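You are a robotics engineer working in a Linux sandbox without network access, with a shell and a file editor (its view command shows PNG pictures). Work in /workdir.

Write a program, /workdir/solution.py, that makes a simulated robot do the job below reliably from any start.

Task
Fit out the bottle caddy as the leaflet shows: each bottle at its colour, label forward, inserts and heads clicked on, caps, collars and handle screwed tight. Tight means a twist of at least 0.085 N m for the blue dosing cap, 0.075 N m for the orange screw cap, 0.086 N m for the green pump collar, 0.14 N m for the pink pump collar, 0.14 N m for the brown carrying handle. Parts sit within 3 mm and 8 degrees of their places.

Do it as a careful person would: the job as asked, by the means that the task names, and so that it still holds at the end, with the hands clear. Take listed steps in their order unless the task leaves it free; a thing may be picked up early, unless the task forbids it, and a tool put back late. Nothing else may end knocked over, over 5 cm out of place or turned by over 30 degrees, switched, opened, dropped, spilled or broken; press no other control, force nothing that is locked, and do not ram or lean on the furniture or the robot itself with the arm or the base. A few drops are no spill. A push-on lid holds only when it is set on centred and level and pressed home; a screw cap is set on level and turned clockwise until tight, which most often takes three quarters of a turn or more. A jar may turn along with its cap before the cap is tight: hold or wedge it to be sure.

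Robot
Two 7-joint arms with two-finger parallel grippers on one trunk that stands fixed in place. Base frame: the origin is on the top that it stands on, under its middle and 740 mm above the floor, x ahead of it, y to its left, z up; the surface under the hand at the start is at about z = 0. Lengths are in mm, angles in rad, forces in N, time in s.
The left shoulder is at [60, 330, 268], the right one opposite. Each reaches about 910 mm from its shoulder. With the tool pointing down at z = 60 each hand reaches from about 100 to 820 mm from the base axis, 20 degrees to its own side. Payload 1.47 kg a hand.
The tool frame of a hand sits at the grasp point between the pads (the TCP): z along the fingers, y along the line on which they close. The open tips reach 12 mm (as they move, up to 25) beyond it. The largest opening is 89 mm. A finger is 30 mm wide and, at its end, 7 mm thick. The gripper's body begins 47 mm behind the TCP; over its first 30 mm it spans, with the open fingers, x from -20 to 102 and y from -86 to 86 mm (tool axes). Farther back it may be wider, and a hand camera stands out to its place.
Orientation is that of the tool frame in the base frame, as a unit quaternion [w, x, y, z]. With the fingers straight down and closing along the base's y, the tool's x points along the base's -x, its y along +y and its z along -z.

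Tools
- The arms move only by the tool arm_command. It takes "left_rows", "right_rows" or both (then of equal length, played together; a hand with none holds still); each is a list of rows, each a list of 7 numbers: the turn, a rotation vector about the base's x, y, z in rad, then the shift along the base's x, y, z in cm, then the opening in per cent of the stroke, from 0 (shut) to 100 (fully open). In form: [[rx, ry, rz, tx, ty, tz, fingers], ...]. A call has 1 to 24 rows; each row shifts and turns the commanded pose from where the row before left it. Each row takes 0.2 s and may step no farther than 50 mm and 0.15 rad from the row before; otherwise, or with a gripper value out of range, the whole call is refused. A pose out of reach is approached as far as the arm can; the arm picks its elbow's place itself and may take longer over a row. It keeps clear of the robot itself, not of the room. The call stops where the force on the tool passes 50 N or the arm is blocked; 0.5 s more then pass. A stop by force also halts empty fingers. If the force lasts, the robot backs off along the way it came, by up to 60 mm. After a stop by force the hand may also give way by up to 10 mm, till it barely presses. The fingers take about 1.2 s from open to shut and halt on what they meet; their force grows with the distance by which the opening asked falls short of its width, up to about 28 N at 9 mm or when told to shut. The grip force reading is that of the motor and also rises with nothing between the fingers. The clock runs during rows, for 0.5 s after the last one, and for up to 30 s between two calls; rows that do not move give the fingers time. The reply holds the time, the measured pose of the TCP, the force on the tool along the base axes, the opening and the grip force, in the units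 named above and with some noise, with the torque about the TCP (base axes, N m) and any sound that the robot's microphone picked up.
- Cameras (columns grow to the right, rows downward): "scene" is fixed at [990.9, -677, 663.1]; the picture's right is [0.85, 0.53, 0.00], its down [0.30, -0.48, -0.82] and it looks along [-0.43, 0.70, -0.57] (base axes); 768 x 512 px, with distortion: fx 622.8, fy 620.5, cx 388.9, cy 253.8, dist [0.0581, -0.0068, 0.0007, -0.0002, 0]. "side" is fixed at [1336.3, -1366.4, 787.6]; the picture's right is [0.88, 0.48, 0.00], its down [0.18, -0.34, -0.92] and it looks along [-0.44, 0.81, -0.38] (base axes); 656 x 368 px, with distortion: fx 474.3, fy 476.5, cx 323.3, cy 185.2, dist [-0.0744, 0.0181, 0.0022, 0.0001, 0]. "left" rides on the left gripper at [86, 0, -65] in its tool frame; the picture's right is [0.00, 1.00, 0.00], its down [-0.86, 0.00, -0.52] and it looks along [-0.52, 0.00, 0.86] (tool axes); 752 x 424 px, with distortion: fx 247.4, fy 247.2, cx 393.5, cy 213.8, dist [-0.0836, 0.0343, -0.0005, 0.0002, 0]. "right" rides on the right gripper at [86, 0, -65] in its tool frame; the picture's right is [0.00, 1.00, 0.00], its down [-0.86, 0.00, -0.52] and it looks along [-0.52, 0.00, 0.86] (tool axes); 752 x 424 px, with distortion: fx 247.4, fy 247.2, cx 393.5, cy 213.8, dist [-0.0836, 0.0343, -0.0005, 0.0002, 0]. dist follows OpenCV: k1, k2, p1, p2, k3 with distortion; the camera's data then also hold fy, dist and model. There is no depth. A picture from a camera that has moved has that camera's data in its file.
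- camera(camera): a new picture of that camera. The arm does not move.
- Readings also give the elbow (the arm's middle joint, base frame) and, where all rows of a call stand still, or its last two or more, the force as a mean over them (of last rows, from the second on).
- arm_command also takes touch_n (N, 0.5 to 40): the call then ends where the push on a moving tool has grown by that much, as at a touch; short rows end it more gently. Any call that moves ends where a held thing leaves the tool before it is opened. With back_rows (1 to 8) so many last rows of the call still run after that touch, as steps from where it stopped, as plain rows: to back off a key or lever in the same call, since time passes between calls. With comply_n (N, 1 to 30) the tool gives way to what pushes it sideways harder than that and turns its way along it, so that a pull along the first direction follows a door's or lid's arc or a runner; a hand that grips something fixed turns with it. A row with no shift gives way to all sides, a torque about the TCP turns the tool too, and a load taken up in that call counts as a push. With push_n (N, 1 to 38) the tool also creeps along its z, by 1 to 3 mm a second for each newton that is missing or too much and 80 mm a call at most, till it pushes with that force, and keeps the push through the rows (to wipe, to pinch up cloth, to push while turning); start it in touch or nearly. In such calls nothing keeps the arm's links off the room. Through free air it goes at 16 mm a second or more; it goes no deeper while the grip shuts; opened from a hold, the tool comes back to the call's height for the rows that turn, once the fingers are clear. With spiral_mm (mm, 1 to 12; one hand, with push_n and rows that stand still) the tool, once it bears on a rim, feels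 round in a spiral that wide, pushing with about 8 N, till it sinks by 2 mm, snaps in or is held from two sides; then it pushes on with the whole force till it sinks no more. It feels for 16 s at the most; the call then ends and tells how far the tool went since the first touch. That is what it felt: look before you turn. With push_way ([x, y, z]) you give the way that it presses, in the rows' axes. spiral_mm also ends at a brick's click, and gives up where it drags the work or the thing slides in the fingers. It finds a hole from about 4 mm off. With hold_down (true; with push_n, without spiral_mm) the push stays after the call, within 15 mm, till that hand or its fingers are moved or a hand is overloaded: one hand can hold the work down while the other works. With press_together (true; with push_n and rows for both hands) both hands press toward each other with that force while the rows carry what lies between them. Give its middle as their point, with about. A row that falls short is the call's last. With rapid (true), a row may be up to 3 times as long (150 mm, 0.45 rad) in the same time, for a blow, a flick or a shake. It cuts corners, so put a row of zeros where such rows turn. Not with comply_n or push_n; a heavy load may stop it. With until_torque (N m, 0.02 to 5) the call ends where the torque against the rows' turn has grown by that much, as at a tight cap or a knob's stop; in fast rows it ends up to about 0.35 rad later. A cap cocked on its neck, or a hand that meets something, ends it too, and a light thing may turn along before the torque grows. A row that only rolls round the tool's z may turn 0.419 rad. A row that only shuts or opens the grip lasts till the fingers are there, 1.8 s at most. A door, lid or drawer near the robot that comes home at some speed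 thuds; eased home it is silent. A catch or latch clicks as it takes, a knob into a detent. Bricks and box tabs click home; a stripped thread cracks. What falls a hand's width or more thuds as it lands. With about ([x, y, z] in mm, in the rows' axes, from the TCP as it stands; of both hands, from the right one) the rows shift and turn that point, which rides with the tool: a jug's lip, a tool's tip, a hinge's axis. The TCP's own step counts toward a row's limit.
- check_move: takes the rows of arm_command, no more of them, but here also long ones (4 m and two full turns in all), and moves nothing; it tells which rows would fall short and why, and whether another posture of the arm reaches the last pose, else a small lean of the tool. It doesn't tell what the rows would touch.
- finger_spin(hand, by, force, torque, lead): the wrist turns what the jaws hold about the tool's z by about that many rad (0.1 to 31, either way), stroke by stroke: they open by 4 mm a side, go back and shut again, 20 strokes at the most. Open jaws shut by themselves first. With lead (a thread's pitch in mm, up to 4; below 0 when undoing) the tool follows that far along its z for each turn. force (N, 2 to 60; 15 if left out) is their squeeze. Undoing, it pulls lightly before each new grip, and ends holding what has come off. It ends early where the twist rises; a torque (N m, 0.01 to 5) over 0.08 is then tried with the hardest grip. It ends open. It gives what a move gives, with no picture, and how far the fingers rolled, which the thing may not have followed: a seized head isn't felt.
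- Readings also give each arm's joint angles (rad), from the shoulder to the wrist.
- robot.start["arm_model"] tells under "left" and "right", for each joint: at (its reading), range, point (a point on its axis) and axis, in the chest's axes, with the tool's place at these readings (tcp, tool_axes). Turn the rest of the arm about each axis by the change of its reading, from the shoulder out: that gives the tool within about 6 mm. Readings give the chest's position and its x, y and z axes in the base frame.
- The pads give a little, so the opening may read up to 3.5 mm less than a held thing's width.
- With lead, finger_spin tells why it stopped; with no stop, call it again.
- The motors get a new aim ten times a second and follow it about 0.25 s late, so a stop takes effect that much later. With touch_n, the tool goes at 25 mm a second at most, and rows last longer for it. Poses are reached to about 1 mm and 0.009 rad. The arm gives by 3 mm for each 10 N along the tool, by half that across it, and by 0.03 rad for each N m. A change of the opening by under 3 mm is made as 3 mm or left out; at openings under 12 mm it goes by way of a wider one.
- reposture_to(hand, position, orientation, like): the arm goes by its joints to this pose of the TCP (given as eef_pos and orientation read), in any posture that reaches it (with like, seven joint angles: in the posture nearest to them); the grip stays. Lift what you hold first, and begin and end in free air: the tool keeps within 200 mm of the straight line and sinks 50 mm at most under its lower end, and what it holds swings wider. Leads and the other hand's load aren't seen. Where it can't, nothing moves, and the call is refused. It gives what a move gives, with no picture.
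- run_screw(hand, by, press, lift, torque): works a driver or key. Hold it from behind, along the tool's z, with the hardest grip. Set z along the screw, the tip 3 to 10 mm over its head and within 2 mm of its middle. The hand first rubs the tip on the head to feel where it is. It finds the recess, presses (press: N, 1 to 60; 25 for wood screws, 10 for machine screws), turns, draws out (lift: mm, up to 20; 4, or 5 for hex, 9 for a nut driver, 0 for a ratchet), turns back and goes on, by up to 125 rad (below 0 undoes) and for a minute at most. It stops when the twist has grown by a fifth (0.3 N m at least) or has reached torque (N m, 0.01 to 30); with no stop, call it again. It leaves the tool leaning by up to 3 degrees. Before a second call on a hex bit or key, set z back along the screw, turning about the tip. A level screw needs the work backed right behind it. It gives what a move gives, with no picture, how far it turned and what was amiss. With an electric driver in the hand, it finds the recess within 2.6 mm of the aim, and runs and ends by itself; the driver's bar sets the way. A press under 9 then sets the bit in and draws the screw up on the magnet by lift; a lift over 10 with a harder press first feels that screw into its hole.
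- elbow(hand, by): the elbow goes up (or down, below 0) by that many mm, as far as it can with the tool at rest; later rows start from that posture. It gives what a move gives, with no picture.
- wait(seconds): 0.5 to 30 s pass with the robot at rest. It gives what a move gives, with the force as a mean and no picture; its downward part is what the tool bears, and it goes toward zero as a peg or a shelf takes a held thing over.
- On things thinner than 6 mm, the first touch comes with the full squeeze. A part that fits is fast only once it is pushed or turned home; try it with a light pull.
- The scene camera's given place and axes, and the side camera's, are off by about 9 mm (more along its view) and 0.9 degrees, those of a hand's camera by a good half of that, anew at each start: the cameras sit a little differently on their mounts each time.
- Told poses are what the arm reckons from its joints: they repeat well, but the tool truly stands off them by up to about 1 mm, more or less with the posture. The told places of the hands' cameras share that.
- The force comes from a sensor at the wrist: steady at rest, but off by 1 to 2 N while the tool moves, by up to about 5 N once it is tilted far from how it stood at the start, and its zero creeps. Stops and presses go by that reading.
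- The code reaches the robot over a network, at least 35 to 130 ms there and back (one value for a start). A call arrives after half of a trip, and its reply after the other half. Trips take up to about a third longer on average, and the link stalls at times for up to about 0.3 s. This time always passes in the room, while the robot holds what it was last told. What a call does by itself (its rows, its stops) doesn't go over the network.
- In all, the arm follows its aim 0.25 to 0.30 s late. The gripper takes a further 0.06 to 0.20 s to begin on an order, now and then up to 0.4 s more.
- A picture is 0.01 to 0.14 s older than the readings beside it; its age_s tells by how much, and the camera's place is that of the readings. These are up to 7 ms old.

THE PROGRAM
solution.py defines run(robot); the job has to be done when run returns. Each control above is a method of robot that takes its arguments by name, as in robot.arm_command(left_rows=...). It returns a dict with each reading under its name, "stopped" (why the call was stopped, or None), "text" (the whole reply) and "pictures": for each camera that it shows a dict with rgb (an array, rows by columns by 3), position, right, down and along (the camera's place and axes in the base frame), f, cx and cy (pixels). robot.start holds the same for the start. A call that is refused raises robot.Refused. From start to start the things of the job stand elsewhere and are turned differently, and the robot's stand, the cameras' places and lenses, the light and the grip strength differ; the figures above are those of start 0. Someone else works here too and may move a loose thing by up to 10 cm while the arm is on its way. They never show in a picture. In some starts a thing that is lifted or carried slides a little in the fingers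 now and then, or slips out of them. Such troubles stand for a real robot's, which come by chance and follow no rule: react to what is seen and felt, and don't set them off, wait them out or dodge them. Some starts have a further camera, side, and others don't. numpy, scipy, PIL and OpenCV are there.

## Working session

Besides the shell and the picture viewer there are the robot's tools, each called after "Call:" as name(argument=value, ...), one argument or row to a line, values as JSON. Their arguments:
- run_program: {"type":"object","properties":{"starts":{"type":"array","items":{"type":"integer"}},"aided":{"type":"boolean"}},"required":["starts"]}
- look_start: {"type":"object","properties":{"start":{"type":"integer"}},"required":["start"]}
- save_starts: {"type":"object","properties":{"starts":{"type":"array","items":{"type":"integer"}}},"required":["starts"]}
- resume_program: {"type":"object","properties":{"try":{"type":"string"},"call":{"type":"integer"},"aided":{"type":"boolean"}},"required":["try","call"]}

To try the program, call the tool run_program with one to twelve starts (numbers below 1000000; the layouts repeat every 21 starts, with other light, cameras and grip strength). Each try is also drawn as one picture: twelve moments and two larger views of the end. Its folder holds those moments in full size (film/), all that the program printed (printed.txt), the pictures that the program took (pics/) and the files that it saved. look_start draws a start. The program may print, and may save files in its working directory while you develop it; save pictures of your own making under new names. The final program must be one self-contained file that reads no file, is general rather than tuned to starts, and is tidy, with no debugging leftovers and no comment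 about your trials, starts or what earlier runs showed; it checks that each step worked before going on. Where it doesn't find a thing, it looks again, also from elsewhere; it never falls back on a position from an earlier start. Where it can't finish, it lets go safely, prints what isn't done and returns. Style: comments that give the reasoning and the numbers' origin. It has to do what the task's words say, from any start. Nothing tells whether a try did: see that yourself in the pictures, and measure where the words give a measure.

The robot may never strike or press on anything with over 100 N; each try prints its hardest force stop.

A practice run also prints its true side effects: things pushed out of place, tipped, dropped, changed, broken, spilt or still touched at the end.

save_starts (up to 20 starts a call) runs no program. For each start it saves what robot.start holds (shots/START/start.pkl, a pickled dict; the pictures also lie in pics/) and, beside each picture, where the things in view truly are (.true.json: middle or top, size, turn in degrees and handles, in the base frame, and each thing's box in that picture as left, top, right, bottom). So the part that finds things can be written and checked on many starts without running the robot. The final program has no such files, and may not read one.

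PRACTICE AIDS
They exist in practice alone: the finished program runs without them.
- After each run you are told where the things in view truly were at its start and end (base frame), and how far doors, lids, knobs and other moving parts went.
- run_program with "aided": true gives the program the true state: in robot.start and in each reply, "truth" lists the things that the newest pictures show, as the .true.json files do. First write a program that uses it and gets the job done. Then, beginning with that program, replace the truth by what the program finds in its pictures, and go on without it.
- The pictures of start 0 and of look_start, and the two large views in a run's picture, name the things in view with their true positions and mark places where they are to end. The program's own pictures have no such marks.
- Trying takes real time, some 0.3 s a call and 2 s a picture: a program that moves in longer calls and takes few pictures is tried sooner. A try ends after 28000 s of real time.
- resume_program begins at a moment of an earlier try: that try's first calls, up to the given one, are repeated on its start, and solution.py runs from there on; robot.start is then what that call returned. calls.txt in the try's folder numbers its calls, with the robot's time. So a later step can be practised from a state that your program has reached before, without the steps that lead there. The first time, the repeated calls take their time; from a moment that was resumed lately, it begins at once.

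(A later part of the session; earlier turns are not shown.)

```bash
cd /workdir/dev; cat src/50_skills.py
```

```text
# ---------------------------------------------------------------------------------------------
# Handling
# ---------------------------------------------------------------------------------------------

# Where a part is tried when it catches on its seat's rim: a lattice of 0.9 mm, the nearest first.
# The cameras judge the way along the tool's x less well, so the search spreads faster that way.
PECKS = sorted((0.9 * np.array([i + j / 2, j * 0.866, 0]) for i in range(-6, 7) for j in range(-6, 7)),
               key=lambda offset: math.hypot(offset[0], 1.4 * offset[1]))[:40]


def camera_side(tool):
    return unit(flat(tool.R[:, 0]))


def look_from(hand, terrain, poses):
    """Pictures from the poses, or from as near to them as the hand can get."""
    views = []
    for pose in poses:
        if pose := hand.vantage(pose, terrain):
            hand.travel(pose, terrain)
            views.append(hand.look())
    return views


def look_over_tool(hand, terrain, tool):
    """A picture from as close above a pose of the tool as is clear, on the way down to it."""
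    hand.travel(tool, terrain, tool)
    return hand.look()


def camera_above(tool):
    """The pose drawn back so that its camera looks straight down on the place; an error in height
    then does not move what it sees."""
    return tool.shifted(-70 * camera_side(tool))


def look_round(hand, terrain, centre, offset):
    """Pictures from four sides, starting with the side that the wrist is nearer to."""
    sides = heading(centre - hand.shoulder) + np.array([2.4, 0.8, -0.8, -2.4]) * math.copysign(1, hand.roll(hand.aim))
    return look_from(hand, terrain, [Pose(pointing_down(side), centre + offset * toward(side)) for side in sides])


def follow_load(hand, world, view, gain):
    """Notes whether the load has slid in the fingers: that would be downward, or about the line
    between the pads. A single view is unsure of distances, so only a fit that gains so much counts.
    Returns the load's agreement with the view."""
    load, part = view.load, hand.load
    load.shape = hand.load_seen
    before = agreement(load, [view], world.things())
    after = fit(load, [view], world.things(), [1.5, 0.5, 5, 0.03, 0.1, 0.1 if part.has_front else 0.002],
                axes=pointing_down(heading(view.tool.R[:, 0])), pivot=Z * np.clip(hand.hold.inverse()(Z * 15)[2], 0, part.shape.height))
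    if after > before + gain:
        hand.hold = view.tool.inverse() @ load.pose
    load.pose = view.tool @ hand.hold
    return max(before, after)


def check_load(hand, world, view):
    if follow_load(hand, world, view, 0.15) < FOUND:
        raise Trouble(f"the {hand.load.name} is not seen in the fingers")


def as_seen(thing, view, others):
    """The thing's shape with just the edges that the view shows, and just where it shows them."""
    edges, shape = Edges(view, thing, others, 1.5), copy.copy(thing.shape)
    shape.edges = np.column_stack([edges.local[:, :14], edges.offset])[(edges.clarity > 0.4) & (np.abs(edges.offset) < 1.5)]
    return shape


def pick(world, part, plan):
    """Looks at the part closely, grips it and notes how it sits in the fingers."""
    hand, grip, terrain = plan.hand, plan.grip, world.terrain()
    hand.asked, hand.span = min(STROKE, plan.opening), grip.span
    tool = part.pose @ grip.tool
    upright = Pose(pointing_down(heading(tool.R[:, 0])), part.middle)
    wide = look_from(hand, terrain, [upright.at_height(CRUISE)])
    for other in world.loose():
        if world.seems_gone(other, wide):
            other.last_place, other.pose = other.middle, None
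            raise Trouble(f"the {other.name} is not where it was")
    views = [*look_from(hand, terrain, [camera_above(upright)]), look_over_tool(hand, terrain, tool @ BACK_OFF)]
    world.refit(part, views)
    hand.move(Pose((part.pose @ grip.tool).R, [*(part.pose @ grip.tool @ BACK_OFF).p[:2], hand.aim.p[2]]))
    hand.approach(part.pose @ grip.tool @ BACK_OFF)
    hand.approach(part.pose @ grip.tool)
    world.refit(part, [*views, hand.look()])
    if norm((part.pose @ grip.tool).p - hand.pose.p) > 1.5:
        hand.approach(part.pose @ grip.tool)
    hand.grip(0)
    if not -7 - 9 * (part.kind == "pump") < hand.opening - grip.width < 3:      # a pump's flange gives by 13 mm
        raise Trouble(f"the fingers closed to {hand.opening:.0f} mm on the {part.name}")
    # The pads centre the part between them; what is off along them, and about them, stays.
    error = hand.pose.inverse() @ part.pose @ grip.tool
    hand.hold = Pose(turn(rotvec(error.R) * Y), error.p * [1, 0, 1]) @ grip.tool.inverse()
    hand.load, hand.load_seen, part.pose = part, part.shape, None
    follow_load(hand, world, view := hand.look(), 0.2)
    hand.load_seen = as_seen(view.load, view, world.things())


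def unload(hand):
    """From now on the part counts as standing where the hand has brought it."""
    part, hand.load = hand.load, None
    part.pose = hand.pose @ hand.hold
    part.last_place = part.middle


def let_go(hand):
    """Takes the push off what is held, opens, and backs away along the tool's axis."""
    hand.play([hand.pose])
    hand.grip(max(hand.opening, hand.span) + 10)
    hand.move(hand.aim @ BACK_OFF, step=10)


def set_down(hand, world, end):
    """Lowers the load until it, or the fingers, touch the board, and lets go."""
    part, terrain, planned = hand.load, world.terrain(), end @ hand.hold
    hand.travel(end, terrain, end)
    check_load(hand, world, hand.look())
    end = planned @ hand.hold.inverse()
    end = end.shifted(-Z * min(0.0, terrain.floor_gap(end(hand.cloud()))))
    hand.move(end.at_height(max(end.p[2] + 10, hand.aim.p[2])))
    hand.approach(end.shifted(7 * Z))
    hand.feel(end.shifted(-3 * Z), 2, 0.7)
    unload(hand)
    let_go(hand)
    if part.pose.tilt < 0.75:
        part.pose = Pose(swing(part.pose.axis, Z) @ part.pose.R, [*part.pose.p[:2], BOARD_TOP])


def place(hand, world):
    """Brings the load onto its seat. Parts have under a millimetre of play and catch on flat rims,
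    so it is lowered lightly, and where it catches it is lifted and tried a little to one side."""
    part, sizes, terrain = hand.load, hand.load.sizes, world.terrain()
    end = best_end(hand, world.terrain(*world.stack(part)), on_seat(part, world.seat(part), hand.hold),
                   hand.span + 10, part.lift - 30)
    if end is None:
        raise Trouble(f"the {part.name} cannot be brought to its seat as it is held")
    spin = heading((world.seat(part).inverse() @ end @ hand.hold).R[:, 0])

    def tool(height):
        return world.seat(part).spun(spin).shifted(Z * (height - sizes.home)) @ hand.hold.inverse()

    def look_again(view):
        check_load(hand, world, view)
        world.refit_seat(part, [*views, view])

    def height():
        return (hand.pose @ hand.hold).p[2] - BOARD_TOP

    views = look_from(hand, terrain, [camera_above(end)] if angle_between(end.axis, -Z) < 0.3 else [])
    look_again(last := look_over_tool(hand, terrain, end))
    views.append(last)
    hand.move(tool(max(height(), sizes.rim + 8)))
    hand.approach(tool(sizes.rim + 8))
    # A head sinks only 1.8 mm before it has to be pressed, too little to tell by its height alone.
    # So it is first set down beside the stem's middle, to feel where that ends.
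    shallow, highest = part.kind == "head", -np.inf
    for count, peck in enumerate([3 * Y] * shallow + PECKS):
        if count % 8 == 0:
            hand.move(tool(sizes.rim + 6))
            look_again(hand.look())
        offset = pointing_down(heading(end.R[:, 0])) @ peck
        hand.line_up(tool(sizes.rim + 2.5).shifted(offset), hand.hold(Z * 66 if part.kind == "pump" else Z * 0))
        bottom = tool(sizes.home - 3).shifted(offset)
        hand.feel(bottom, 2, 0.7)
        highest = max(highest, height())
        if height() < (highest - 1.1 if shallow else sizes.entered):
            if height() > sizes.home + 2 and part.kind in ("bottle", "pump"):
                hand.feel(bottom, 3, 0.7)       # it may only have rubbed on the way
            return
        hand.move(hand.aim.shifted(3 * Z))
    raise Trouble(f"the {part.name} does not enter its seat")


def press(hand, forces=(20, 30, 38, 38)):
    """Pushes down until the part snaps home; push fits take up to 35 N. The arm's give would add
    half as much force sideways and tip the caddy, so the tool yields that way."""
    def push(force):
        hand.play([hand.aim] * 8, push_n=force, comply_n=2)
        return "snap" in hand.link.readings["text"]

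    snapped = any(push(force) for force in forces)
    snapped |= push(1)
    hand.aim = hand.pose
    return snapped


def press_on_top(hand, world, part):
    """Presses a part home with the shut tips."""
    top = Pose(hand.aim.R, part.pose(Z * (part.shape.height + tip_reach(0))))
    hand.grip(0)
    hand.travel(top, world.terrain())
    hand.approach(top.shifted(4 * Z))
    hand.feel(top.shifted(-5 * Z), 2, 0.7)
    snapped = press(hand)
    hand.move(hand.aim @ BACK_OFF, step=10)
    hand.grip(40)
    return snapped


def screw(hand, world, part):
    """Turns the part clockwise, stroke by stroke, until the twist stops the arm at 1.7 times what
    is asked for. Should the fingers slip before that, 1.3 times will do."""
    terrain = world.terrain(part, *world.stack(part))
    lead, most_turn = (1.25, 90) if part.kind == "handle" else (3.0, 30)     # threads' pitch, and twice their length
    goal, least = 1.7 * TIGHT[part.name], 1.3 * TIGHT[part.name]
    axis, zero, turned, snug = part.pose.p, hand.twist, 0.0, False
    while turned < most_turn:
        if hand.opening < hand.span - 5:
            raise Trouble(f"the fingers have lost the {part.name}")
        # The twist builds up over the last half radian and the arm stops late, so that is done slowly.
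        step = 0.025 if snug else ROW_RAD
        if poses := hand.rolling(axis, -step, lead, terrain):
            stopped = hand.play(poses, until_torque=max(0.03, goal - (hand.twist - zero)) if snug else 0.06)
            if snug and (stopped or (len(poses) == 24 and hand.twist - zero > least)):
                return
            turned, snug = turned + step * len(poses) * (not stopped) + 0.5 * stopped, stopped or hand.twist - zero > 0.05
            continue
        level = hand.pose.p[2]
        hand.play([hand.aim.at_height(level)])
        hand.grip(hand.opening + 9)
        hand.move(Pose(pointing_down(heading(hand.aim.R[:, 0])), [*axis[:2], level]))
        while poses := hand.rolling(axis, ROW_RAD, 0, terrain):
            hand.play(poses)
        zero, turned = hand.twist, turned + 0.5
        hand.grip(0)
        hand.play([hand.aim.shifted(-Z)])      # 2 N keep it on its thread
    raise Trouble(f"the {part.name} does not come tight")


def square_bottle(hand, world, part):
    """Tightening wrings the bottle by up to 9 degrees in its pocket: turns it back by its cap.
    That takes 0.01 N m; at 0.04 the bottle has met its pocket, and more would undo the cap."""
    bottle, back = world.stack(part)[0], 0.12
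    for _ in range(3):
        met = hand.play([hand.aim.turned(Z * angle, part.pose.p) for angle in np.linspace(0, back, 9)[1:]], until_torque=0.04)
        bottle.pose = bottle.pose.spun(-world.misfit(bottle)[3])
        world.refit_bottle(bottle, [hand.look()])
        back = -world.misfit(bottle)[3]
        if abs(back) < 0.04 or met:
            break


def look_over(hand, world, part):
    """Looks at a part on its seat from the tags' side, where labels and nozzles are, and returns
    how far it is from home."""
    terrain, seat = world.terrain(), world.seat(part)
    side = heading(seat.p - hand.shoulder)
    side += np.clip(wrap(heading(seat.R[:, 0]) - side), -2.4, 2.4)
    above = Pose(pointing_down(side), part.pose(Z * part.shape.height))
    views = look_from(hand, terrain, [above.shifted(60 * toward(side)), above, camera_above(above)])
    world.refit_seat(part, views)
    part.find_front(views, world.things(part))
    world.refit(part, views, standing=part.kind == "bottle")
    return world.misfit(part)


def fasten(hand, world):
    """Brings the part that the hand holds on its seat home, lets go and checks it."""
    part, snapped = hand.load, False
    unload(hand)
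    if part.has_front:
        hand.move(hand.aim.turned(-Z * world.misfit(part)[3], part.pose.p))
    if part.kind in ("insert", "head"):
        # The pads would slide on a head at 24 N; 15 N make it stay on its stem for now.
        snapped = press(hand, [15]) if part.kind == "head" else press(hand)
    elif part.name in TIGHT:
        screw(hand, world, part)
        part.pose = part.pose.at_height(world.seat(part).p[2])
        if part.kind != "handle":
            square_bottle(hand, world, part)
    let_go(hand)
    part.pose = world.seat(part).shifted(Z * 4 * (part.kind == "head" and not snapped))
    aside, above, lean, turned = look_over(hand, world, part)
    if part.kind == "head" and not snapped and world.has_entered(part) and abs(turned) < 0.07:
        snapped = press_on_top(hand, world, part)
        part.pose = world.seat(part)
        aside, above, lean, turned = look_over(hand, world, part)
    if part.kind in ("insert", "head") and not snapped and above > 0.5:      # it may have clicked in an earlier attempt
        raise Trouble(f"the {part.name} did not click")
    # The task allows 3 mm and 8 degrees.
    if aside > 3 or above > 2.5 or lean > 0.12 or abs(turned) > 0.07 + 0.04 * (part.kind == "bottle"):
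        raise Trouble(f"the {part.name} is not home")
    world.fitted.append(part)
```

```bash
cd /workdir/dev; cat src/60_task.py; cat exp/hook.py
```

```text
# ---------------------------------------------------------------------------------------------
# The job
# ---------------------------------------------------------------------------------------------

STEPS = ("bottle", "insert", "cap", "pump", "collar", "head", "handle")     # the leaflet's order
ATTEMPTS = 8
SURVEY_HEIGHT = 230.0


class Job:
    """One arm works at a time; the other waits at its side of the table."""

    def __init__(self, robot):
        link = Link(robot)
        self.hands = [Hand(link, "right"), Hand(link, "left")]
        self.world = World()

    def holder(self):
        return next((hand for hand in self.hands if hand.load is not None), None)

    def held(self):
        return [hand.load for hand in self.hands]

    def parking(self, hand):
        return Pose(pointing_down(0), [410, hand.side * 450, 280])

    def park(self, hand):
        if not hand.parked:
            hand.travel(self.parking(hand), self.world.terrain())
            hand.parked = True

    def use(self, hand):
        for other in self.hands:
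            if other is not hand:
                self.park(other)
        return hand

    def nearest_hand(self, point):
        return self.use(min(self.hands, key=lambda hand: norm(point - hand.shoulder) - 150 * (not hand.parked)))

    def unfold(self):
        """An arm may start in a posture that is unfit for this table, so it is parked by its joints."""
        for hand in self.hands:
            hand.move(hand.aim.at_height(max(hand.aim.p[2], 280)))
            if not hand.can_follow(self.parking(hand)):
                hand.reposture(self.parking(hand), next(hand.postures(self.parking(hand))))
            self.park(hand)

    # Finding

    def survey(self):
        """Pictures of the whole table, from two stations for each hand."""
        views = []
        for hand in self.hands:
            self.use(hand)
            if hand.load is None:
                hand.grip(STROKE)
            for y in (125, 370):
                views += look_round(hand, self.world.terrain(), np.array([490, hand.side * y, SURVEY_HEIGHT]), 40)
        return views

    def review(self, point):
        """Looks round a place where something may have changed, and then everywhere if a part is lost."""
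        world = self.world
        centre = np.array([*np.clip(point[:2], [380, -430], [600, 430]), SURVEY_HEIGHT])
        views = look_round(self.nearest_hand(centre), world.terrain(), centre, 40)
        box = np.clip(centre + [[-220, -220, -1e3], [220, 220, 1e3]], *SEARCHED)
        world.review(views, box, self.held())
        if world.lost(self.held()):
            world.review(views + self.survey(), SEARCHED, self.held())

    def examine(self, part):
        """Looks at a part from four sides, close by, and finds its attitude anew."""
        world, middle = self.world, part.middle
        views = look_round(self.nearest_hand(middle), world.terrain(), middle + 40 * Z, 0)
        box = middle + np.outer([-1, 1], [1, 1, 1]) * (part.shape.radius + 40)
        world.search([part], Evidence(views, *np.maximum(box, SEARCHED[0])), views)
        if part.pose is None:
            raise Trouble(f"the {part.name} is not where it was")

    # Fitting

    def shift(self, part, tilt):
        """Sets the part on a free spot at that tilt, if there is a way to."""
        plan = plan_setting_down(self.hands, self.world, part, tilt)
        if plan is not None:
            pick(self.world, part, plan._replace(hand=self.use(plan.hand)))
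            set_down(plan.hand, self.world, plan.end)
        return plan is not None

    def free_up(self, part):
        """Stands the part up, or else moves it or the nearest thing in the way to more room.
        What is upside down is laid on its side first."""
        def as_it_is(thing):
            return thing.pose.tilt if 0.7 <= thing.pose.tilt < 2.3 else PI / 2 * (thing.pose.tilt > 2)

        tries = [(part, 0.0)] if part.kind != "pump" and part.pose.tilt < 2.3 else []
        gaps = {other: other.distance(part.pose(part.shape.corners)).min() for other in self.world.loose()}
        tries += [(other, as_it_is(other)) for other in sorted(gaps, key=gaps.get)
                  if gaps[other] < 60 and (other.kind != "pump" or other.pose.tilt > 0.7)]
        for other, tilt in tries:
            if self.shift(other, tilt):
                return self.examine(other)
        raise Trouble(f"no way was found to grip the {part.name}")

    def install(self, part):
        """Takes the part from wherever it is, or goes on with it in the hand, until it is home."""
        world, hand, entered = self.world, self.holder(), False
        if hand is None:
            if part.pose is None:
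                raise Trouble(f"the {part.name} was not found")
            if part.pose.tilt > 0.14 or part.kind == "head":
                self.examine(part)
            for _ in range(4):
                if plan := plan_fitting(self.hands, world, part):
                    break
                self.free_up(part)
            else:
                raise Trouble(f"the {part.name} did not come to rest where it can be gripped")
            hand, entered = self.use(plan.hand), world.has_entered(part)
            pick(world, part, plan)
        if not entered:
            place(self.use(hand), world)
        fasten(hand, world)

    def put_aside(self, hand):
        """Sets the load down on a free spot, as it is held."""
        terrain, part = self.world.terrain(), hand.load
        tool = hand.aim.shifted(-flat((hand.aim @ hand.hold)(part.shape.middle)))
        tool = tool.shifted(Z * (BOARD_TOP - tool(hand.cloud())[:, 2].min()))
        ends = on_places(tool, free_places(terrain, part.shape.radius / 2))
        end = best_end(self.use(hand), terrain, ends, hand.span + 10, part.lift)
        if end is None:
            raise Trouble(f"there is no room to set the {part.name} down")
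        set_down(hand, self.world, end)

    def release(self):
        """After trouble: notes a lost load, and takes the fingers off what they were working on."""
        for hand in self.hands:
            if hand.load is not None:
                hand.load.last_place = hand.pose(hand.hold.p)
                if hand.opening < 3:
                    hand.load = None
            if hand.load is None and hand.asked == 0:
                let_go(hand)

    def recover(self, part, attempt):
        self.release()
        hand = self.holder()
        if hand is not None and (hand.load is not part or (attempt % 2 and part.kind != "pump")):
            self.put_aside(hand)
        places = [other.last_place for other in (*self.world.lost(self.held()), part) if other.last_place is not None]
        self.review(places[0] if places else self.world.caddy.pose.p)

    def do(self, part):
        for attempt in range(ATTEMPTS):
            try:
                if attempt:
                    self.recover(part, attempt - 1)
                return self.install(part)
            except Trouble as trouble:
                print(f"{part.name}: {trouble}")
        raise Trouble(f"the {part.name} could not be fitted")

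    def work(self):
        world = self.world
        self.unfold()
        world.read_survey(self.survey())
        for kind in STEPS:
            while todo := [part for part in world.parts.values() if part.kind == kind and part not in world.fitted]:
                # What stands upright goes first, which leaves more room for the rest.
                self.do(min(todo, key=lambda part: PI if part.pose is None else round(part.pose.tilt, 0)))

    def finish(self):
        """Lets go of what is still held and takes the hands out of the way."""
        for action in (self.release, lambda: self.holder() and self.put_aside(self.holder()),
                       *(functools.partial(self.park, hand) for hand in self.hands)):
            try:
                action()
            except Trouble as trouble:
                print(trouble)
        undone = [name for name, part in self.world.parts.items() if part not in self.world.fitted]
        print(f"Not done: {', '.join(undone)}." if undone else "The caddy is fitted out.")


def run(robot):
    job = Job(robot)
    try:
        job.work()
    except Trouble as trouble:
        print(f"Giving up: {trouble}.")
    job.finish()
# ---- development hooks ----
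import os, pickle, time, traceback, resource, builtins
np.set_printoptions(precision=1, suppress=True, linewidth=220, formatter={'float_kind': lambda v: '%.1f' % v})
_log = open('log.txt', 'w', buffering=1); _obs = open('obs.pkl', 'wb'); _S = dict(n=0, t=0.0, job=None, truth={}, depth=0)
_NAMES={'brown handle':'brown carrying handle','blue cap':'blue dosing cap','orange cap':'orange screw cap','pink collar':'pink pump collar','green collar':'green pump collar','pink pump':'thick foam pump','green pump':'thin spray pump','pink head':'pink foam head','green head':'green spray head','blue insert':'pale blue pour spout','orange insert':'pale orange dropper plug','caddy':'wooden bottle caddy'}
def _p(tag, *a): builtins.print(tag, _S['n'], '%.0fs' % _S['t'], *a, file=_log)
def print(*a): _p('!!', *a); _S['last'] = a
def _ps(P): return 'None' if P is None else '%s t%.1f y%.1f' % (P.p, np.degrees(P.tilt), np.degrees(heading(P.R[:, 0])))
_call = Link.call
def _call2(self, name, **k):
    _S['n'] += 1
    r = _call(self, name, **k); _S['t'] = self.readings['time']
    for t in r.get('truth') or []: _S['truth'][t['name']] = dict(t, n=_S['n'])
    h = k.get('hand') or k.get('camera') or ('left' if 'left_rows' in k else 'right')
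    rows = k.get(h + '_rows'); opts = {a: b for a, b in k.items() if not a.endswith('rows') and a not in ('hand', 'camera', 'position', 'orientation', 'like')}
    heard = [l for l in r.get('text','').split('\n') if 'heard' in l or 'reach' in l]
    if name == 'camera': _p('. ', 'camera', h)
    else: _p('. ', h[0], name[:3], len(rows or []), opts or '', np.array(r[h + '_eef_pos']), 'F', np.array(r[h + '_force']), 'Tz%.3f o%.1f j1 %.2f j7 %.2f' % (r[h + '_torque'][2], r[h + '_opening'], r[h + '_joint angles'][0], r[h + '_joint angles'][6]), (r['stopped'] or '')[:150], *heard)
    return r
Link.call = _call2
def _state():
    j = _S['job']; w = j.world
    return dict(n=_S['n'], poses={t.name: t.pose and (t.pose.R, t.pose.p) for t in (w.board, w.caddy, w.stand, w.leaflet, *w.parts.values())}, fitted=[p.name for p in w.fitted],
                last={p.name: p.last_place for p in w.parts.values()},
                hands={h.name: dict(mount=(h.mount.R, h.mount.p), balance=h.balance, opening=h.opening, asked=h.asked, load=h.load and h.load.name, hold=h.hold and (h.hold.R, h.hold.p), aim=(h.aim.R, h.aim.p), offset=(h.offset.R, h.offset.p), parked=h.parked, joints=h.joints) for h in j.hands})
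_look = Hand.look
def _look2(self):
    v = _look(self); pickle.dump(dict(_state(), kind='view', hand=self.name, tool=(v.tool.R, v.tool.p), truth={k: t for k, t in _S['truth'].items() if t['n'] == _S['n']}), _obs); _obs.flush(); return v
Hand.look = _look2
def _err(part, pose=None):
    pose = pose or part.pose; t = _S['truth'].get(_NAMES.get(part.name, part.name))
    if pose is None or t is None: return ''
    return 'err%s t%.0f/%.0f y%.0f/%.0f age%d' % (pose((part.shape.low + part.shape.high) / 2) - t['centre'], np.degrees(pose.tilt), t['tilt'], np.degrees(heading(pose.R[:, 1])), t['yaw'], _S['n'] - t['n'])
def _trace(owner, name, after=None):
    f = owner[name] if isinstance(owner, dict) else getattr(owner, name)
    def g(*a, **k):
        names = [x.name for x in a if isinstance(x, (Thing, Hand))]
        if after is None: _p('> ', name, *names)
        r = f(*a, **k)
        if after and not (name == 'refit' and 'reaches' in k and r > 0.28): _p('< ', name, *names, after(r, *a))
        return r
    owner.__setitem__(name, g) if isinstance(owner, dict) else setattr(owner, name, g)
for _n in 'pick set_down place press screw square_bottle'.split(): _trace(globals(), _n)
for _n in 'survey review examine shift free_up put_aside recover'.split(): _trace(Job, _n)
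_trace(globals(), 'look_over', lambda r, h, w, p: '%.1f %.1f lean %.1f turn %.1f ' % (r[0], r[1], np.degrees(r[2]), np.degrees(r[3])) + _err(p))
_fit = fit
def fit(thing, views, others, *a, **k):
    if thing.name != 'load': return _fit(thing, views, others, *a, **k)
    P = thing.pose; b = agreement(thing, views, others); r = _fit(thing, views, others, *a, **k); T = views[0].tool
    _S['load'] = '%.2f>%.2f d%s r%s ' % (b, r, (thing.middle - P(thing.shape.middle)) @ T.R, np.degrees(rotvec(thing.pose.R @ P.R.T)) @ T.R); return r
_trace(globals(), 'follow_load', lambda r, h, w, v, *a: _S['load'] + _err(h.load, h.pose @ h.hold))
_trace(globals(), 'best_plan', lambda r, hs, p, *a: r and '%s lean %.0f>%.0f width %.0f open %.0f cpu %.0f' % (r.hand.name, np.degrees(angle_between((p.pose @ r.grip.tool).axis, -Z)), np.degrees(angle_between(r.end.axis, -Z)), r.grip.width, r.opening, time.process_time()))
_trace(Part, 'refit', lambda r, p, v, *a: '%.2f nv%d %s ' % (r, len(v), _ps(p.pose)) + _err(p))
_refit = Part.refit
_trace(Part, 'search', lambda r, p, *a: '%.2f %s ' % (r, _ps(p.pose)) + _err(p))
_trace(World, 'refit_caddy', lambda r, w, v: '%s %s ' % (r, _ps(w.caddy.pose)) + _err(w.caddy))
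_trace(World, 'refit_bottle', lambda r, w, b, v: '%.2f %s ' % (r, _ps(b.pose)) + _err(b))
_do = Job.do; _states = []
def _do2(self, part):
    _states.append(_state()); pickle.dump(_states, open('states.pkl', 'wb')); _p('##', part.name, 'cpu %.0f' % time.process_time())
    if STOP_AT and part.kind == STOP_AT: raise Trouble('stop asked')
    return _do(self, part)
Job.do = _do2
def restore(job, s):
    w = job.world
    for t in (w.board, w.caddy, w.stand, w.leaflet, *w.parts.values()): t.pose = s['poses'][t.name] and Pose(*s['poses'][t.name])
    w.fitted = [w.parts[n] for n in s['fitted']]
    for p in w.parts.values(): p.last_place = s['last'][p.name]
    for h in job.hands:
        d = s['hands'][h.name]; h.mount, h.aim, h.offset = Pose(*d['mount']), Pose(*d['aim']), Pose(*d['offset']); h.balance, h.asked, h.parked = d['balance'], d['asked'], d['parked']
def _work(self):
    world = self.world; self.unfold(); world.read_survey(self.survey()); bad = []
    for kind in STEPS:
        while todo := [p for p in world.parts.values() if p.kind == kind and p not in world.fitted and p not in bad and (kind == 'handle' or all(b.colour != p.colour for b in bad))]:
            part = min(todo, key=lambda part: PI if part.pose is None else round(part.pose.tilt, 0))
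            try: self.do(part)
            except Trouble as t:
                print('GIVEUP', t); bad.append(part); self.release()
                if self.holder(): self.put_aside(self.holder())
Job.work = _work
STOP_AT = None; RESUME = None; ATTEMPTS = 3
def run(robot):
    global RESUME
    RESUME = None
    if 'scene' not in robot.start.get('pictures', {}):
        import glob
        for f in sorted(glob.glob('/workdir/runs/*/states.pkl'))[::-1]:
            for s in pickle.load(open(f, 'rb')):
                if RESUME is None and all(norm(np.array(robot.start[h + '_joint angles']) - s['hands'][h]['joints']) < 0.004 for h in ('left', 'right')): RESUME = f.split('/')[-2], s['n'], s
    if RESUME:
        s = RESUME[2]; builtins.print(RESUME[:2])
        first = pickle.load(open('/workdir/runs/%s/first.pkl' % RESUME[0], 'rb'))
        robot.start.update({k: v for k, v in first.items() if k not in robot.start}); robot.start['pictures'] = first['pictures']
        Job.unfold = lambda self: None; Job.survey0 = Job.survey; _S['n'] = RESUME[1]
        def once(self): Job.survey = Job.survey0
        Job.survey = once; World.read_survey = lambda self, v: restore(_S['job'], s)
    pickle.dump({k: (v if k != 'pictures' else {c: dict(p, rgb=None) for c, p in v.items()}) for k, v in robot.start.items()}, open('first.pkl', 'wb'))
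    job = _S['job'] = Job(robot)
    try:
        try: job.work()
        except Trouble as trouble: print(f"Giving up: {trouble}.")
        job.finish()
    except Exception: print(traceback.format_exc())
    builtins.print(str(_S.get('last'))[-90:], 'cpu %.0f %dMB' % (time.process_time(), resource.getrusage(0).ru_maxrss / 1024))
```

```bash
cd /workdir/dev; cat src/40_world.py src/26_parts.py
```

```text
# ---------------------------------------------------------------------------------------------
# The table
# ---------------------------------------------------------------------------------------------

# Corners of the space that is searched: all that the hands reach, up to the handle's height.
SEARCHED = np.array([[190, -540, 2], [740, 540, 170]])


class Terrain:
    """How high the things stand over each spot of the table, to keep clear of them."""

    CELL, LOW, SIZE = 2.0, np.array([-100, -900]), np.array([550, 900])
    MARGINS = (0, 2, 4, 6, 10, 14, 20)

    def __init__(self, board, things):
        self.board, self.unreachable = board, set()
        height = np.full(self.SIZE, -100, np.float32)
        for thing in things:
            for piece in thing.shape.solids:
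                corners = self.cells(thing.pose(piece.corners))
                rows, columns = np.mgrid[tuple(slice(a, b + 1) for a, b in zip(corners.min(axis=0), corners.max(axis=0)))]
                foot = np.stack([rows, columns, 0 * rows], axis=-1) * self.CELL + [*self.LOW, 0]
                gap = 0.7 - thing.pose.inverse()(foot) @ piece.planes[:, :3].T - piece.planes[:, 3]
                slope = piece.planes[:, :3] @ thing.pose.R[2]
                level = gap / np.where(np.abs(slope) < 1e-6, 1e-6, slope)
                top, bottom = level[..., slope > -1e-6].min(axis=-1), level[..., slope <= -1e-6].max(axis=-1)
                height[rows, columns] = np.maximum(height[rows, columns], np.where(top > bottom, top - 0.7, -100))
        self.heights = np.array([cv2.dilate(height, cv2.getStructuringElement(cv2.MORPH_ELLIPSE, (margin + 1,) * 2))
                                 for margin in self.MARGINS])

    def cells(self, points):
        return np.clip(np.rint((points[..., :2] - self.LOW) / self.CELL).astype(int), 0, self.SIZE - 1)

    def floor(self, points):
        return BOARD_TOP * self.board.covers(points, 2.0)

    def floor_gap(self, points):
        return (points[:, 2] - self.floor(points)).min()

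    def clearance(self, points):
        """How near (up to 20 mm) the points come to any thing on their way straight up or down."""
        rows, columns = self.cells(points).T
        above = (points[:, 2] - self.heights[:, rows, columns]).min(axis=1)
        return min(20.0, WALL - points[:, 1].max(), np.hypot(self.MARGINS, np.maximum(above, 0)).min())

    def rise(self, points, margin):
        """How far the points must go up to be that far from everything, sideways and upward."""
        rows, columns = self.cells(points).T
        tops = np.maximum(self.heights[np.searchsorted(self.MARGINS, margin), rows, columns], BOARD_TOP)
        return (tops + margin - points[:, 2]).max()

    def free_spots(self, radius):
        """The roomiest places on each half of the board, well inside its border, for a thing of that radius."""
        distances, chosen = cv2.distanceTransform((self.heights[0] < 0).astype(np.uint8), cv2.DIST_L2, 5) * self.CELL, []
        for side in (1, -1):
            spots = self.board.pose(list(itertools.product(range(-80, 81, 20), side * np.arange(20, 341, 20), [BOARD_TOP])))
            room, count = distances[tuple(self.cells(spots).T)], len(chosen) + 3
            for k in np.argsort(-room):
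                if (len(chosen) < count and room[k] > max(radius + 15, 0.6 * room.max())
                        and all(norm(spots[k] - spot) > 60 for spot in chosen)):
                    chosen.append(spots[k])
        return chosen


class World:
    """What is known of the things on the table. A part has no pose while it is held or lost."""

    def __init__(self):
        self.board, self.caddy = Thing("board", BOARD), Thing("caddy", CADDY)
        self.stand, self.leaflet = Thing("stand", STAND), Thing("leaflet", LEAFLET)
        self.parts = make_parts()
        self.fitted = []        # the parts that are home, in the order of their fitting

    def things(self, *but):
        """What stands on the table and may hide a thing or be in the way."""
        return [thing for thing in (self.caddy, self.stand, *self.parts.values())
                if thing.pose is not None and thing not in but]

    def loose(self):
        return [part for part in self.parts.values() if part.pose is not None and part not in self.fitted]

    def terrain(self, *but):
        if self.leaflet.pose is None:      # nothing is known yet: anything may be anywhere
            return Terrain(None, [Thing("anything", Shape(block(GREY, *SEARCHED.T)), Pose())])
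        # The leaflet's sides are faint and found only to within 30 mm.
        leaflets = [Thing("leaflet", LEAFLET, self.leaflet.pose @ Pose(p=[8, y, 0])) for y in (-30, 30)]
        return Terrain(self.board, [*self.things(*but), *leaflets, Thing("peg", PEG, self.board.pose)])

    # Seats

    def stack(self, part):
        """What else has been fitted at the part's pocket, from the bottom up."""
        return [other for other in self.fitted if other.colour == part.colour
                and other is not part and "handle" not in (other.kind, part.kind)]

    def mate(self, part):
        """The thing that the part goes onto or into; a head goes on the pump, not on its collar."""
        depth = {"bottle": 0, "insert": 1, "pump": 1}.get(part.kind, 2)
        return [self.caddy, *self.stack(part)[:depth]][-1]

    def seat(self, part):
        """The part's pose when it is home."""
        seat = self.caddy.pose @ Pose(p=[0, 0 if part.kind == "handle" else POCKETS[part.colour], part.sizes.home])
        mate = self.mate(part)
        if mate is not self.caddy:
            seat.p[:2] = mate.pose(Z * mate.shape.height)[:2]
        return seat

    def misfit(self, part):
        """How far the part is from home: sideways, upward, leaning and, if that matters, turned."""
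        pose = self.seat(part).inverse() @ part.pose
        datum = Z * part.sizes.tips if part.kind == "pump" else part.shape.middle     # where it shows
        offset = pose(datum) - datum
        return norm(offset[:2]), offset[2], pose.tilt, heading(pose.R[:, 0]) * part.has_front

    def has_entered(self, part):
        """Whether the part is in or on its seat and only has to be turned or pushed home."""
        aside, above, lean, turned = self.misfit(part)
        return (aside < 3.5 and above < part.sizes.entered - part.sizes.home and lean < 0.17
                and (part.kind != "bottle" or abs(turned) < 0.4))

    # Looking again

    def refit_caddy(self, views):
        """Fits the caddy from where it is thought to be; what is on it goes along."""
        before = self.caddy.pose
        if fit(self.caddy, views, self.things(self.caddy), [4, 4, 0.01, 1e-4, 1e-4, 0.03], (6, 4, 3, 2, 1)) < FOUND:
            self.caddy.pose = before
            return False
        for part in self.fitted:
            part.pose = self.caddy.pose @ before.inverse() @ part.pose
        return True

    def refit_bottle(self, bottle, views):
        """Fits a bottle within its play in the pocket; what is on it goes along."""
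        before = bottle.pose.p
        score = fit(bottle, views, self.things(bottle), [1.5, 1.5, 0.01, 1e-4, 1e-4, 0.08], (3, 2, 1.5, 1))
        for part in self.stack(bottle):
            part.pose = part.pose.shifted(bottle.pose.p - before)
        return score

    def refit(self, part, views, standing=True):
        """Fits a part from where it is thought to be, or else marks it as lost."""
        part.last_place = part.middle
        if part.refit(views, self.things(part), standing) < FOUND:
            part.pose = None
            raise Trouble(f"the {part.name} is not where it was")

    def refit_seat(self, part, views):
        if not self.refit_caddy(views):
            raise Trouble("the caddy is not where it was")
        bottle, mate = next(iter(self.stack(part)), None), self.mate(part)
        if bottle and self.refit_bottle(bottle, views) < FOUND:
            raise Trouble(f"the {bottle.name} is not seen in its place")
        if mate not in (self.caddy, bottle):
            fit(mate, views, self.things(mate), [1, 1, 0.01, 1e-4, 1e-4, 1e-4], (2, 1.5, 1, 1))

    def seems_gone(self, part, views):
        """Whether the near views show other colours where they should show the part's."""
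        points = part.pose(part.shape.lattice(4))
        shown = [0.7] * 12      # a part that is hardly in view stays where it was
        for view in best_views(views, part.middle, 4):
            pixels, inside = view.project(points)
            depth, colour = view.cast(points, self.things())
            inside &= (depth == view.cast(points, [part])[0]) & (depth < np.minimum(400, view.cast(points, [])[0]))
            if inside.any():
                colours = view.colours(pixels[inside])
                glare = smoothstep(colours.max(axis=1), 0.7, 0.85)
                shown += list(np.maximum(glare, families(colours)[np.arange(len(colours)), colour[inside]]))
        return np.mean(shown) < 0.55      # a part in its place gives 0.8 or more

    # Searching

    def read_survey(self, views):
        """Calibrates the cameras and finds everything in pictures of the whole table."""
        for hand in {view.hand for view in views}:
            balance_white(hand, [view for view in views if view.hand is hand])
        calibrate(views, [], (2, 1, 1))
        evidence = Evidence(views, *SEARCHED)
        self.board.pose = evidence.rectangle(BOARD, GREY, 0, np.arange(-0.3, 0.3, 0.01))
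        self.search_box(self.caddy, WARM, evidence, views)
        calibrate(views, [self.board, self.caddy], (6, 4, 3, 2, 1, 1))
        if min(agreement(thing, views, self.things(thing)) for thing in (self.board, self.caddy)) <= FOUND:
            raise Trouble("the caddy and its board were not found")
        self.search_box(self.stand, WHITE, evidence, views)
        self.best_of(self.leaflet, evidence.leaflets(self.board.pose.p[0] - 150), views, (8, 5, 3))
        self.search(self.parts.values(), evidence, views)

    def review(self, views, box, held):
        """Checks the things in the views, and searches the box for those that are lost."""
        evidence = Evidence(views, *box)
        before = self.caddy.pose
        if not self.refit_caddy(views):
            if self.search_box(self.caddy, WARM, evidence, views) <= FOUND:
                self.caddy.pose = before
            for part in self.fitted:
                part.pose = self.caddy.pose @ before.inverse() @ part.pose
        for part in self.loose():
            if self.seems_gone(part, views):
                part.last_place, part.pose = part.middle, None
        self.search(self.lost(held), evidence, views)

    def lost(self, held):
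        return [part for part in self.parts.values() if part.pose is None and part not in held]

    def best_of(self, thing, poses, views, reaches):
        """Fits a thing that stands flat from each of the poses, and keeps the best."""
        results = []
        for thing.pose in poses:
            results.append((fit(thing, views, self.things(thing), [8, 8, 0.01, 1e-4, 1e-4, 0.1], reaches), thing.pose))
        score, thing.pose = max(results, key=lambda result: result[0])
        return score

    def search_box(self, thing, colour, evidence, views):
        pose = evidence.rectangle(thing.shape, colour, BOARD_TOP, np.arange(0, PI, 0.025))
        return self.best_of(thing, [pose, pose.turned(Z * PI)], views, (6, 4, 3, 2, 1))

    def search(self, parts, evidence, views):
        """Looks for the parts in what the known things leave of the evidence."""
        for thing in self.things(*parts):
            evidence.explain(thing)
        for part in parts:
            guesses = [] if part.pose is None else [part.pose]
            if part.kind == "pump":
                guesses.append(self.stand.pose @ Pose(p=STAND_SEATS[part.colour]))
            if part.last_place is not None:
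                guesses += [self.seat(part).shifted(Z * up) for up in (0, part.sizes.rim - part.sizes.home)]
            part.score = part.search(evidence, views, self.board, self.things(part), guesses)
            if part.score <= FOUND + 0.01:
                part.pose = None
            else:
                part.last_place = part.middle
                evidence.explain(part)
# For each kind of part: how high on it the finger tips go in a grip from above, and the stretch of
# it that is gripped from the side. Then three heights of its foot over the board, which follow from
# the parts' sizes: where it would catch on its seat's rim, below which it has entered, and home.
Kind = collections.namedtuple("Kind", "tips waist rim entered home")
KINDS = {"bottle": Kind(52, (40, 70), CADDY_TOP, 30, POCKET_FLOOR),
         "insert": Kind(11.5, (0, 10), 108, 104, 100),
         "cap": Kind(8, (2, 27), 110, 104, 95.3),
         "pump": Kind(91.5, (88, 90), 44, 39, 20.5),
         "collar": Kind(3, (1, 17), 110.5, 105.5, 95),
         "head": Kind(3, (1, 17), 130.5, 130, 122),
         "handle": Kind(128, (70, 110), STUD_TOP, 47.8, 37)}
# The twists (N m) that the task calls tight.
TIGHT = {"blue cap": 0.085, "orange cap": 0.075, "green collar": 0.086, "pink collar": 0.14, "brown handle": 0.14}


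class Part(Thing):
    """A loose part. lying lists the tilts at which it may rest, in degrees."""

    def __init__(self, name, shape, colour, lying):
        super().__init__(name, shape)
        self.kind, self.colour, self.lying = name.split()[-1], colour, lying
        self.sizes = KINDS[self.kind]
        self.has_front = self.kind in ("bottle", "head")
        self.lift = {"pump": 150, "bottle": 130, "handle": 110}.get(self.kind, 70)     # from its seat to clear air
        self.last_place = None      # where it was last seen or held

    def refit(self, views, others, standing=True, reaches=(6, 4, 3, 2, 1.5, 1)):
        """Fits it from where it is thought to be, and returns its agreement. What is nearly upright
        on a broad foot stands flat; pumps and the handle may lean in their holders."""
        flat_foot = standing and self.kind not in ("pump", "handle") and self.pose.tilt < 0.14
        if flat_foot:
            self.pose = self.pose.turned(rotvec(swing(self.pose.axis, Z)), self.middle)
        lean = 0.002 if flat_foot else 0.1
        return fit(self, views, others, [5, 5, 1.5 if standing else 4, lean, lean, 0.2 if self.has_front else 0.002], reaches)

    def attitudes(self, tilt):
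        """Its attitudes at one tilt, so closely spaced that no point is over 4 mm from one of them."""
        if tilt == 0:
            return [turn(Z * roll) for roll in (np.arange(0, PI / 2, PI / 12) if self.kind == "bottle" else [0.0])]
        headings = np.linspace(0, 2 * PI, math.ceil(PI * self.shape.radius / 4), endpoint=False)
        return [turn(Z * side) @ turn(Y * math.radians(tilt)) for side in headings]

    def search(self, evidence, views, board, others, guesses=()):
        """Fits the guesses and the best candidates to the pictures, keeps the best of them and
        tells how well that fits."""
        candidates = [candidate for tilt in (0, *self.lying) for candidate in
                      evidence.candidates(self.shape, self.attitudes(tilt), board, 6 if self.kind == "pump" else 0, 3)]
        best = max((score for score, _ in candidates), default=0)
        results = [(0.0, self.pose)]
        for self.pose in [*guesses, *(pose for score, pose in candidates if score > 0.75 * best)]:
            near = best_views(views, self.middle, 8)
            fit(self, near, others, [6, 6, 3, 0.2, 0.2, 0.2], (8, 6, 4, 3))
            self.find_front(near, others)
            results.append((fit(self, near, others, [3, 3, 3, 0.2, 0.2, 0.2], (3, 2, 1.5, 1)), self.pose))
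        score, self.pose = max(results, key=lambda result: result[0])
        return score

    def find_front(self, views, others):
        """Turns a bottle or a head about its axis so that its label or nozzle lies on what is
        white in the pictures. Returns by how much that beats the best turn of 45 degrees or more."""
        if not self.has_front:
            return 1.0
        mark = self.shape.pieces[-1].corners
        mark = mark.mean(axis=0) + 0.6 * (mark - mark.mean(axis=0))
        angles = np.linspace(-PI, PI, 4 if self.kind == "bottle" else 48, endpoint=False)
        start, scores = self.pose, []
        for angle in angles:
            self.pose = start.spun(angle)
            points, seen = self.pose(mark), [0.15] * 3     # a face that no view shows may be the one
            for view in views:
                pixels, inside = view.project(points)
                inside &= view.cast(points, [self, *others])[1] == WHITE
                seen += list(families(view.colours(pixels))[inside, WHITE] if inside.any() else [])
            scores.append(np.mean(seen))
        scores = np.array(scores)
        self.pose = start.spun(angles[scores.argmax()])
        return scores.max() - scores[np.abs(wrap(angles - angles[scores.argmax()])) > PI / 4].max()


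def best_views(views, point, count):
    """The nearest views that have the point in the picture."""
    seeing = [view for view in views if view.project(point)[1]]
    return sorted(seeing, key=lambda view: norm(view.pose.p - point))[:count]


def make_parts():
    """All parts, the large ones first: each one found is ruled out for those that follow."""
    small = (30, 60, 90)
    return {part.name: part for part in [
        Part("blue bottle", bottle_shape(BLUE, 25), BLUE, [90]),
        Part("green bottle", bottle_shape(GREEN, 17), GREEN, [90]),
        Part("orange bottle", bottle_shape(WARM, 20), WARM, [90]),
        Part("pink bottle", bottle_shape(PINK, 29), PINK, [90]),
        Part("brown handle", HANDLE, WARM, [85]),
        Part("blue cap", Shape(drum(BLUE, 36.7, 31)), BLUE, [90]),
        Part("orange cap", Shape(drum(WARM, 31.7, 28)), WARM, [90]),
        Part("pink collar", collar_shape(PINK, 40.8), PINK, small),
        Part("green collar", collar_shape(GREEN, 28.8), GREEN, small),
        Part("pink pump", pump_shape(PINK, 29), PINK, [80]),
        Part("green pump", pump_shape(GREEN, 17), GREEN, [85]),
        Part("pink head", head_shape(PINK, 26, 12), PINK, small),
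        Part("green head", head_shape(GREEN, 16, 3), GREEN, small),
        Part("blue insert", insert_shape(BLUE, 25, 21, 15.6, 13.5, 10), BLUE, small),
        Part("orange insert", insert_shape(WARM, 20, 18, 11.4, 9, 4), WARM, small)]}
```

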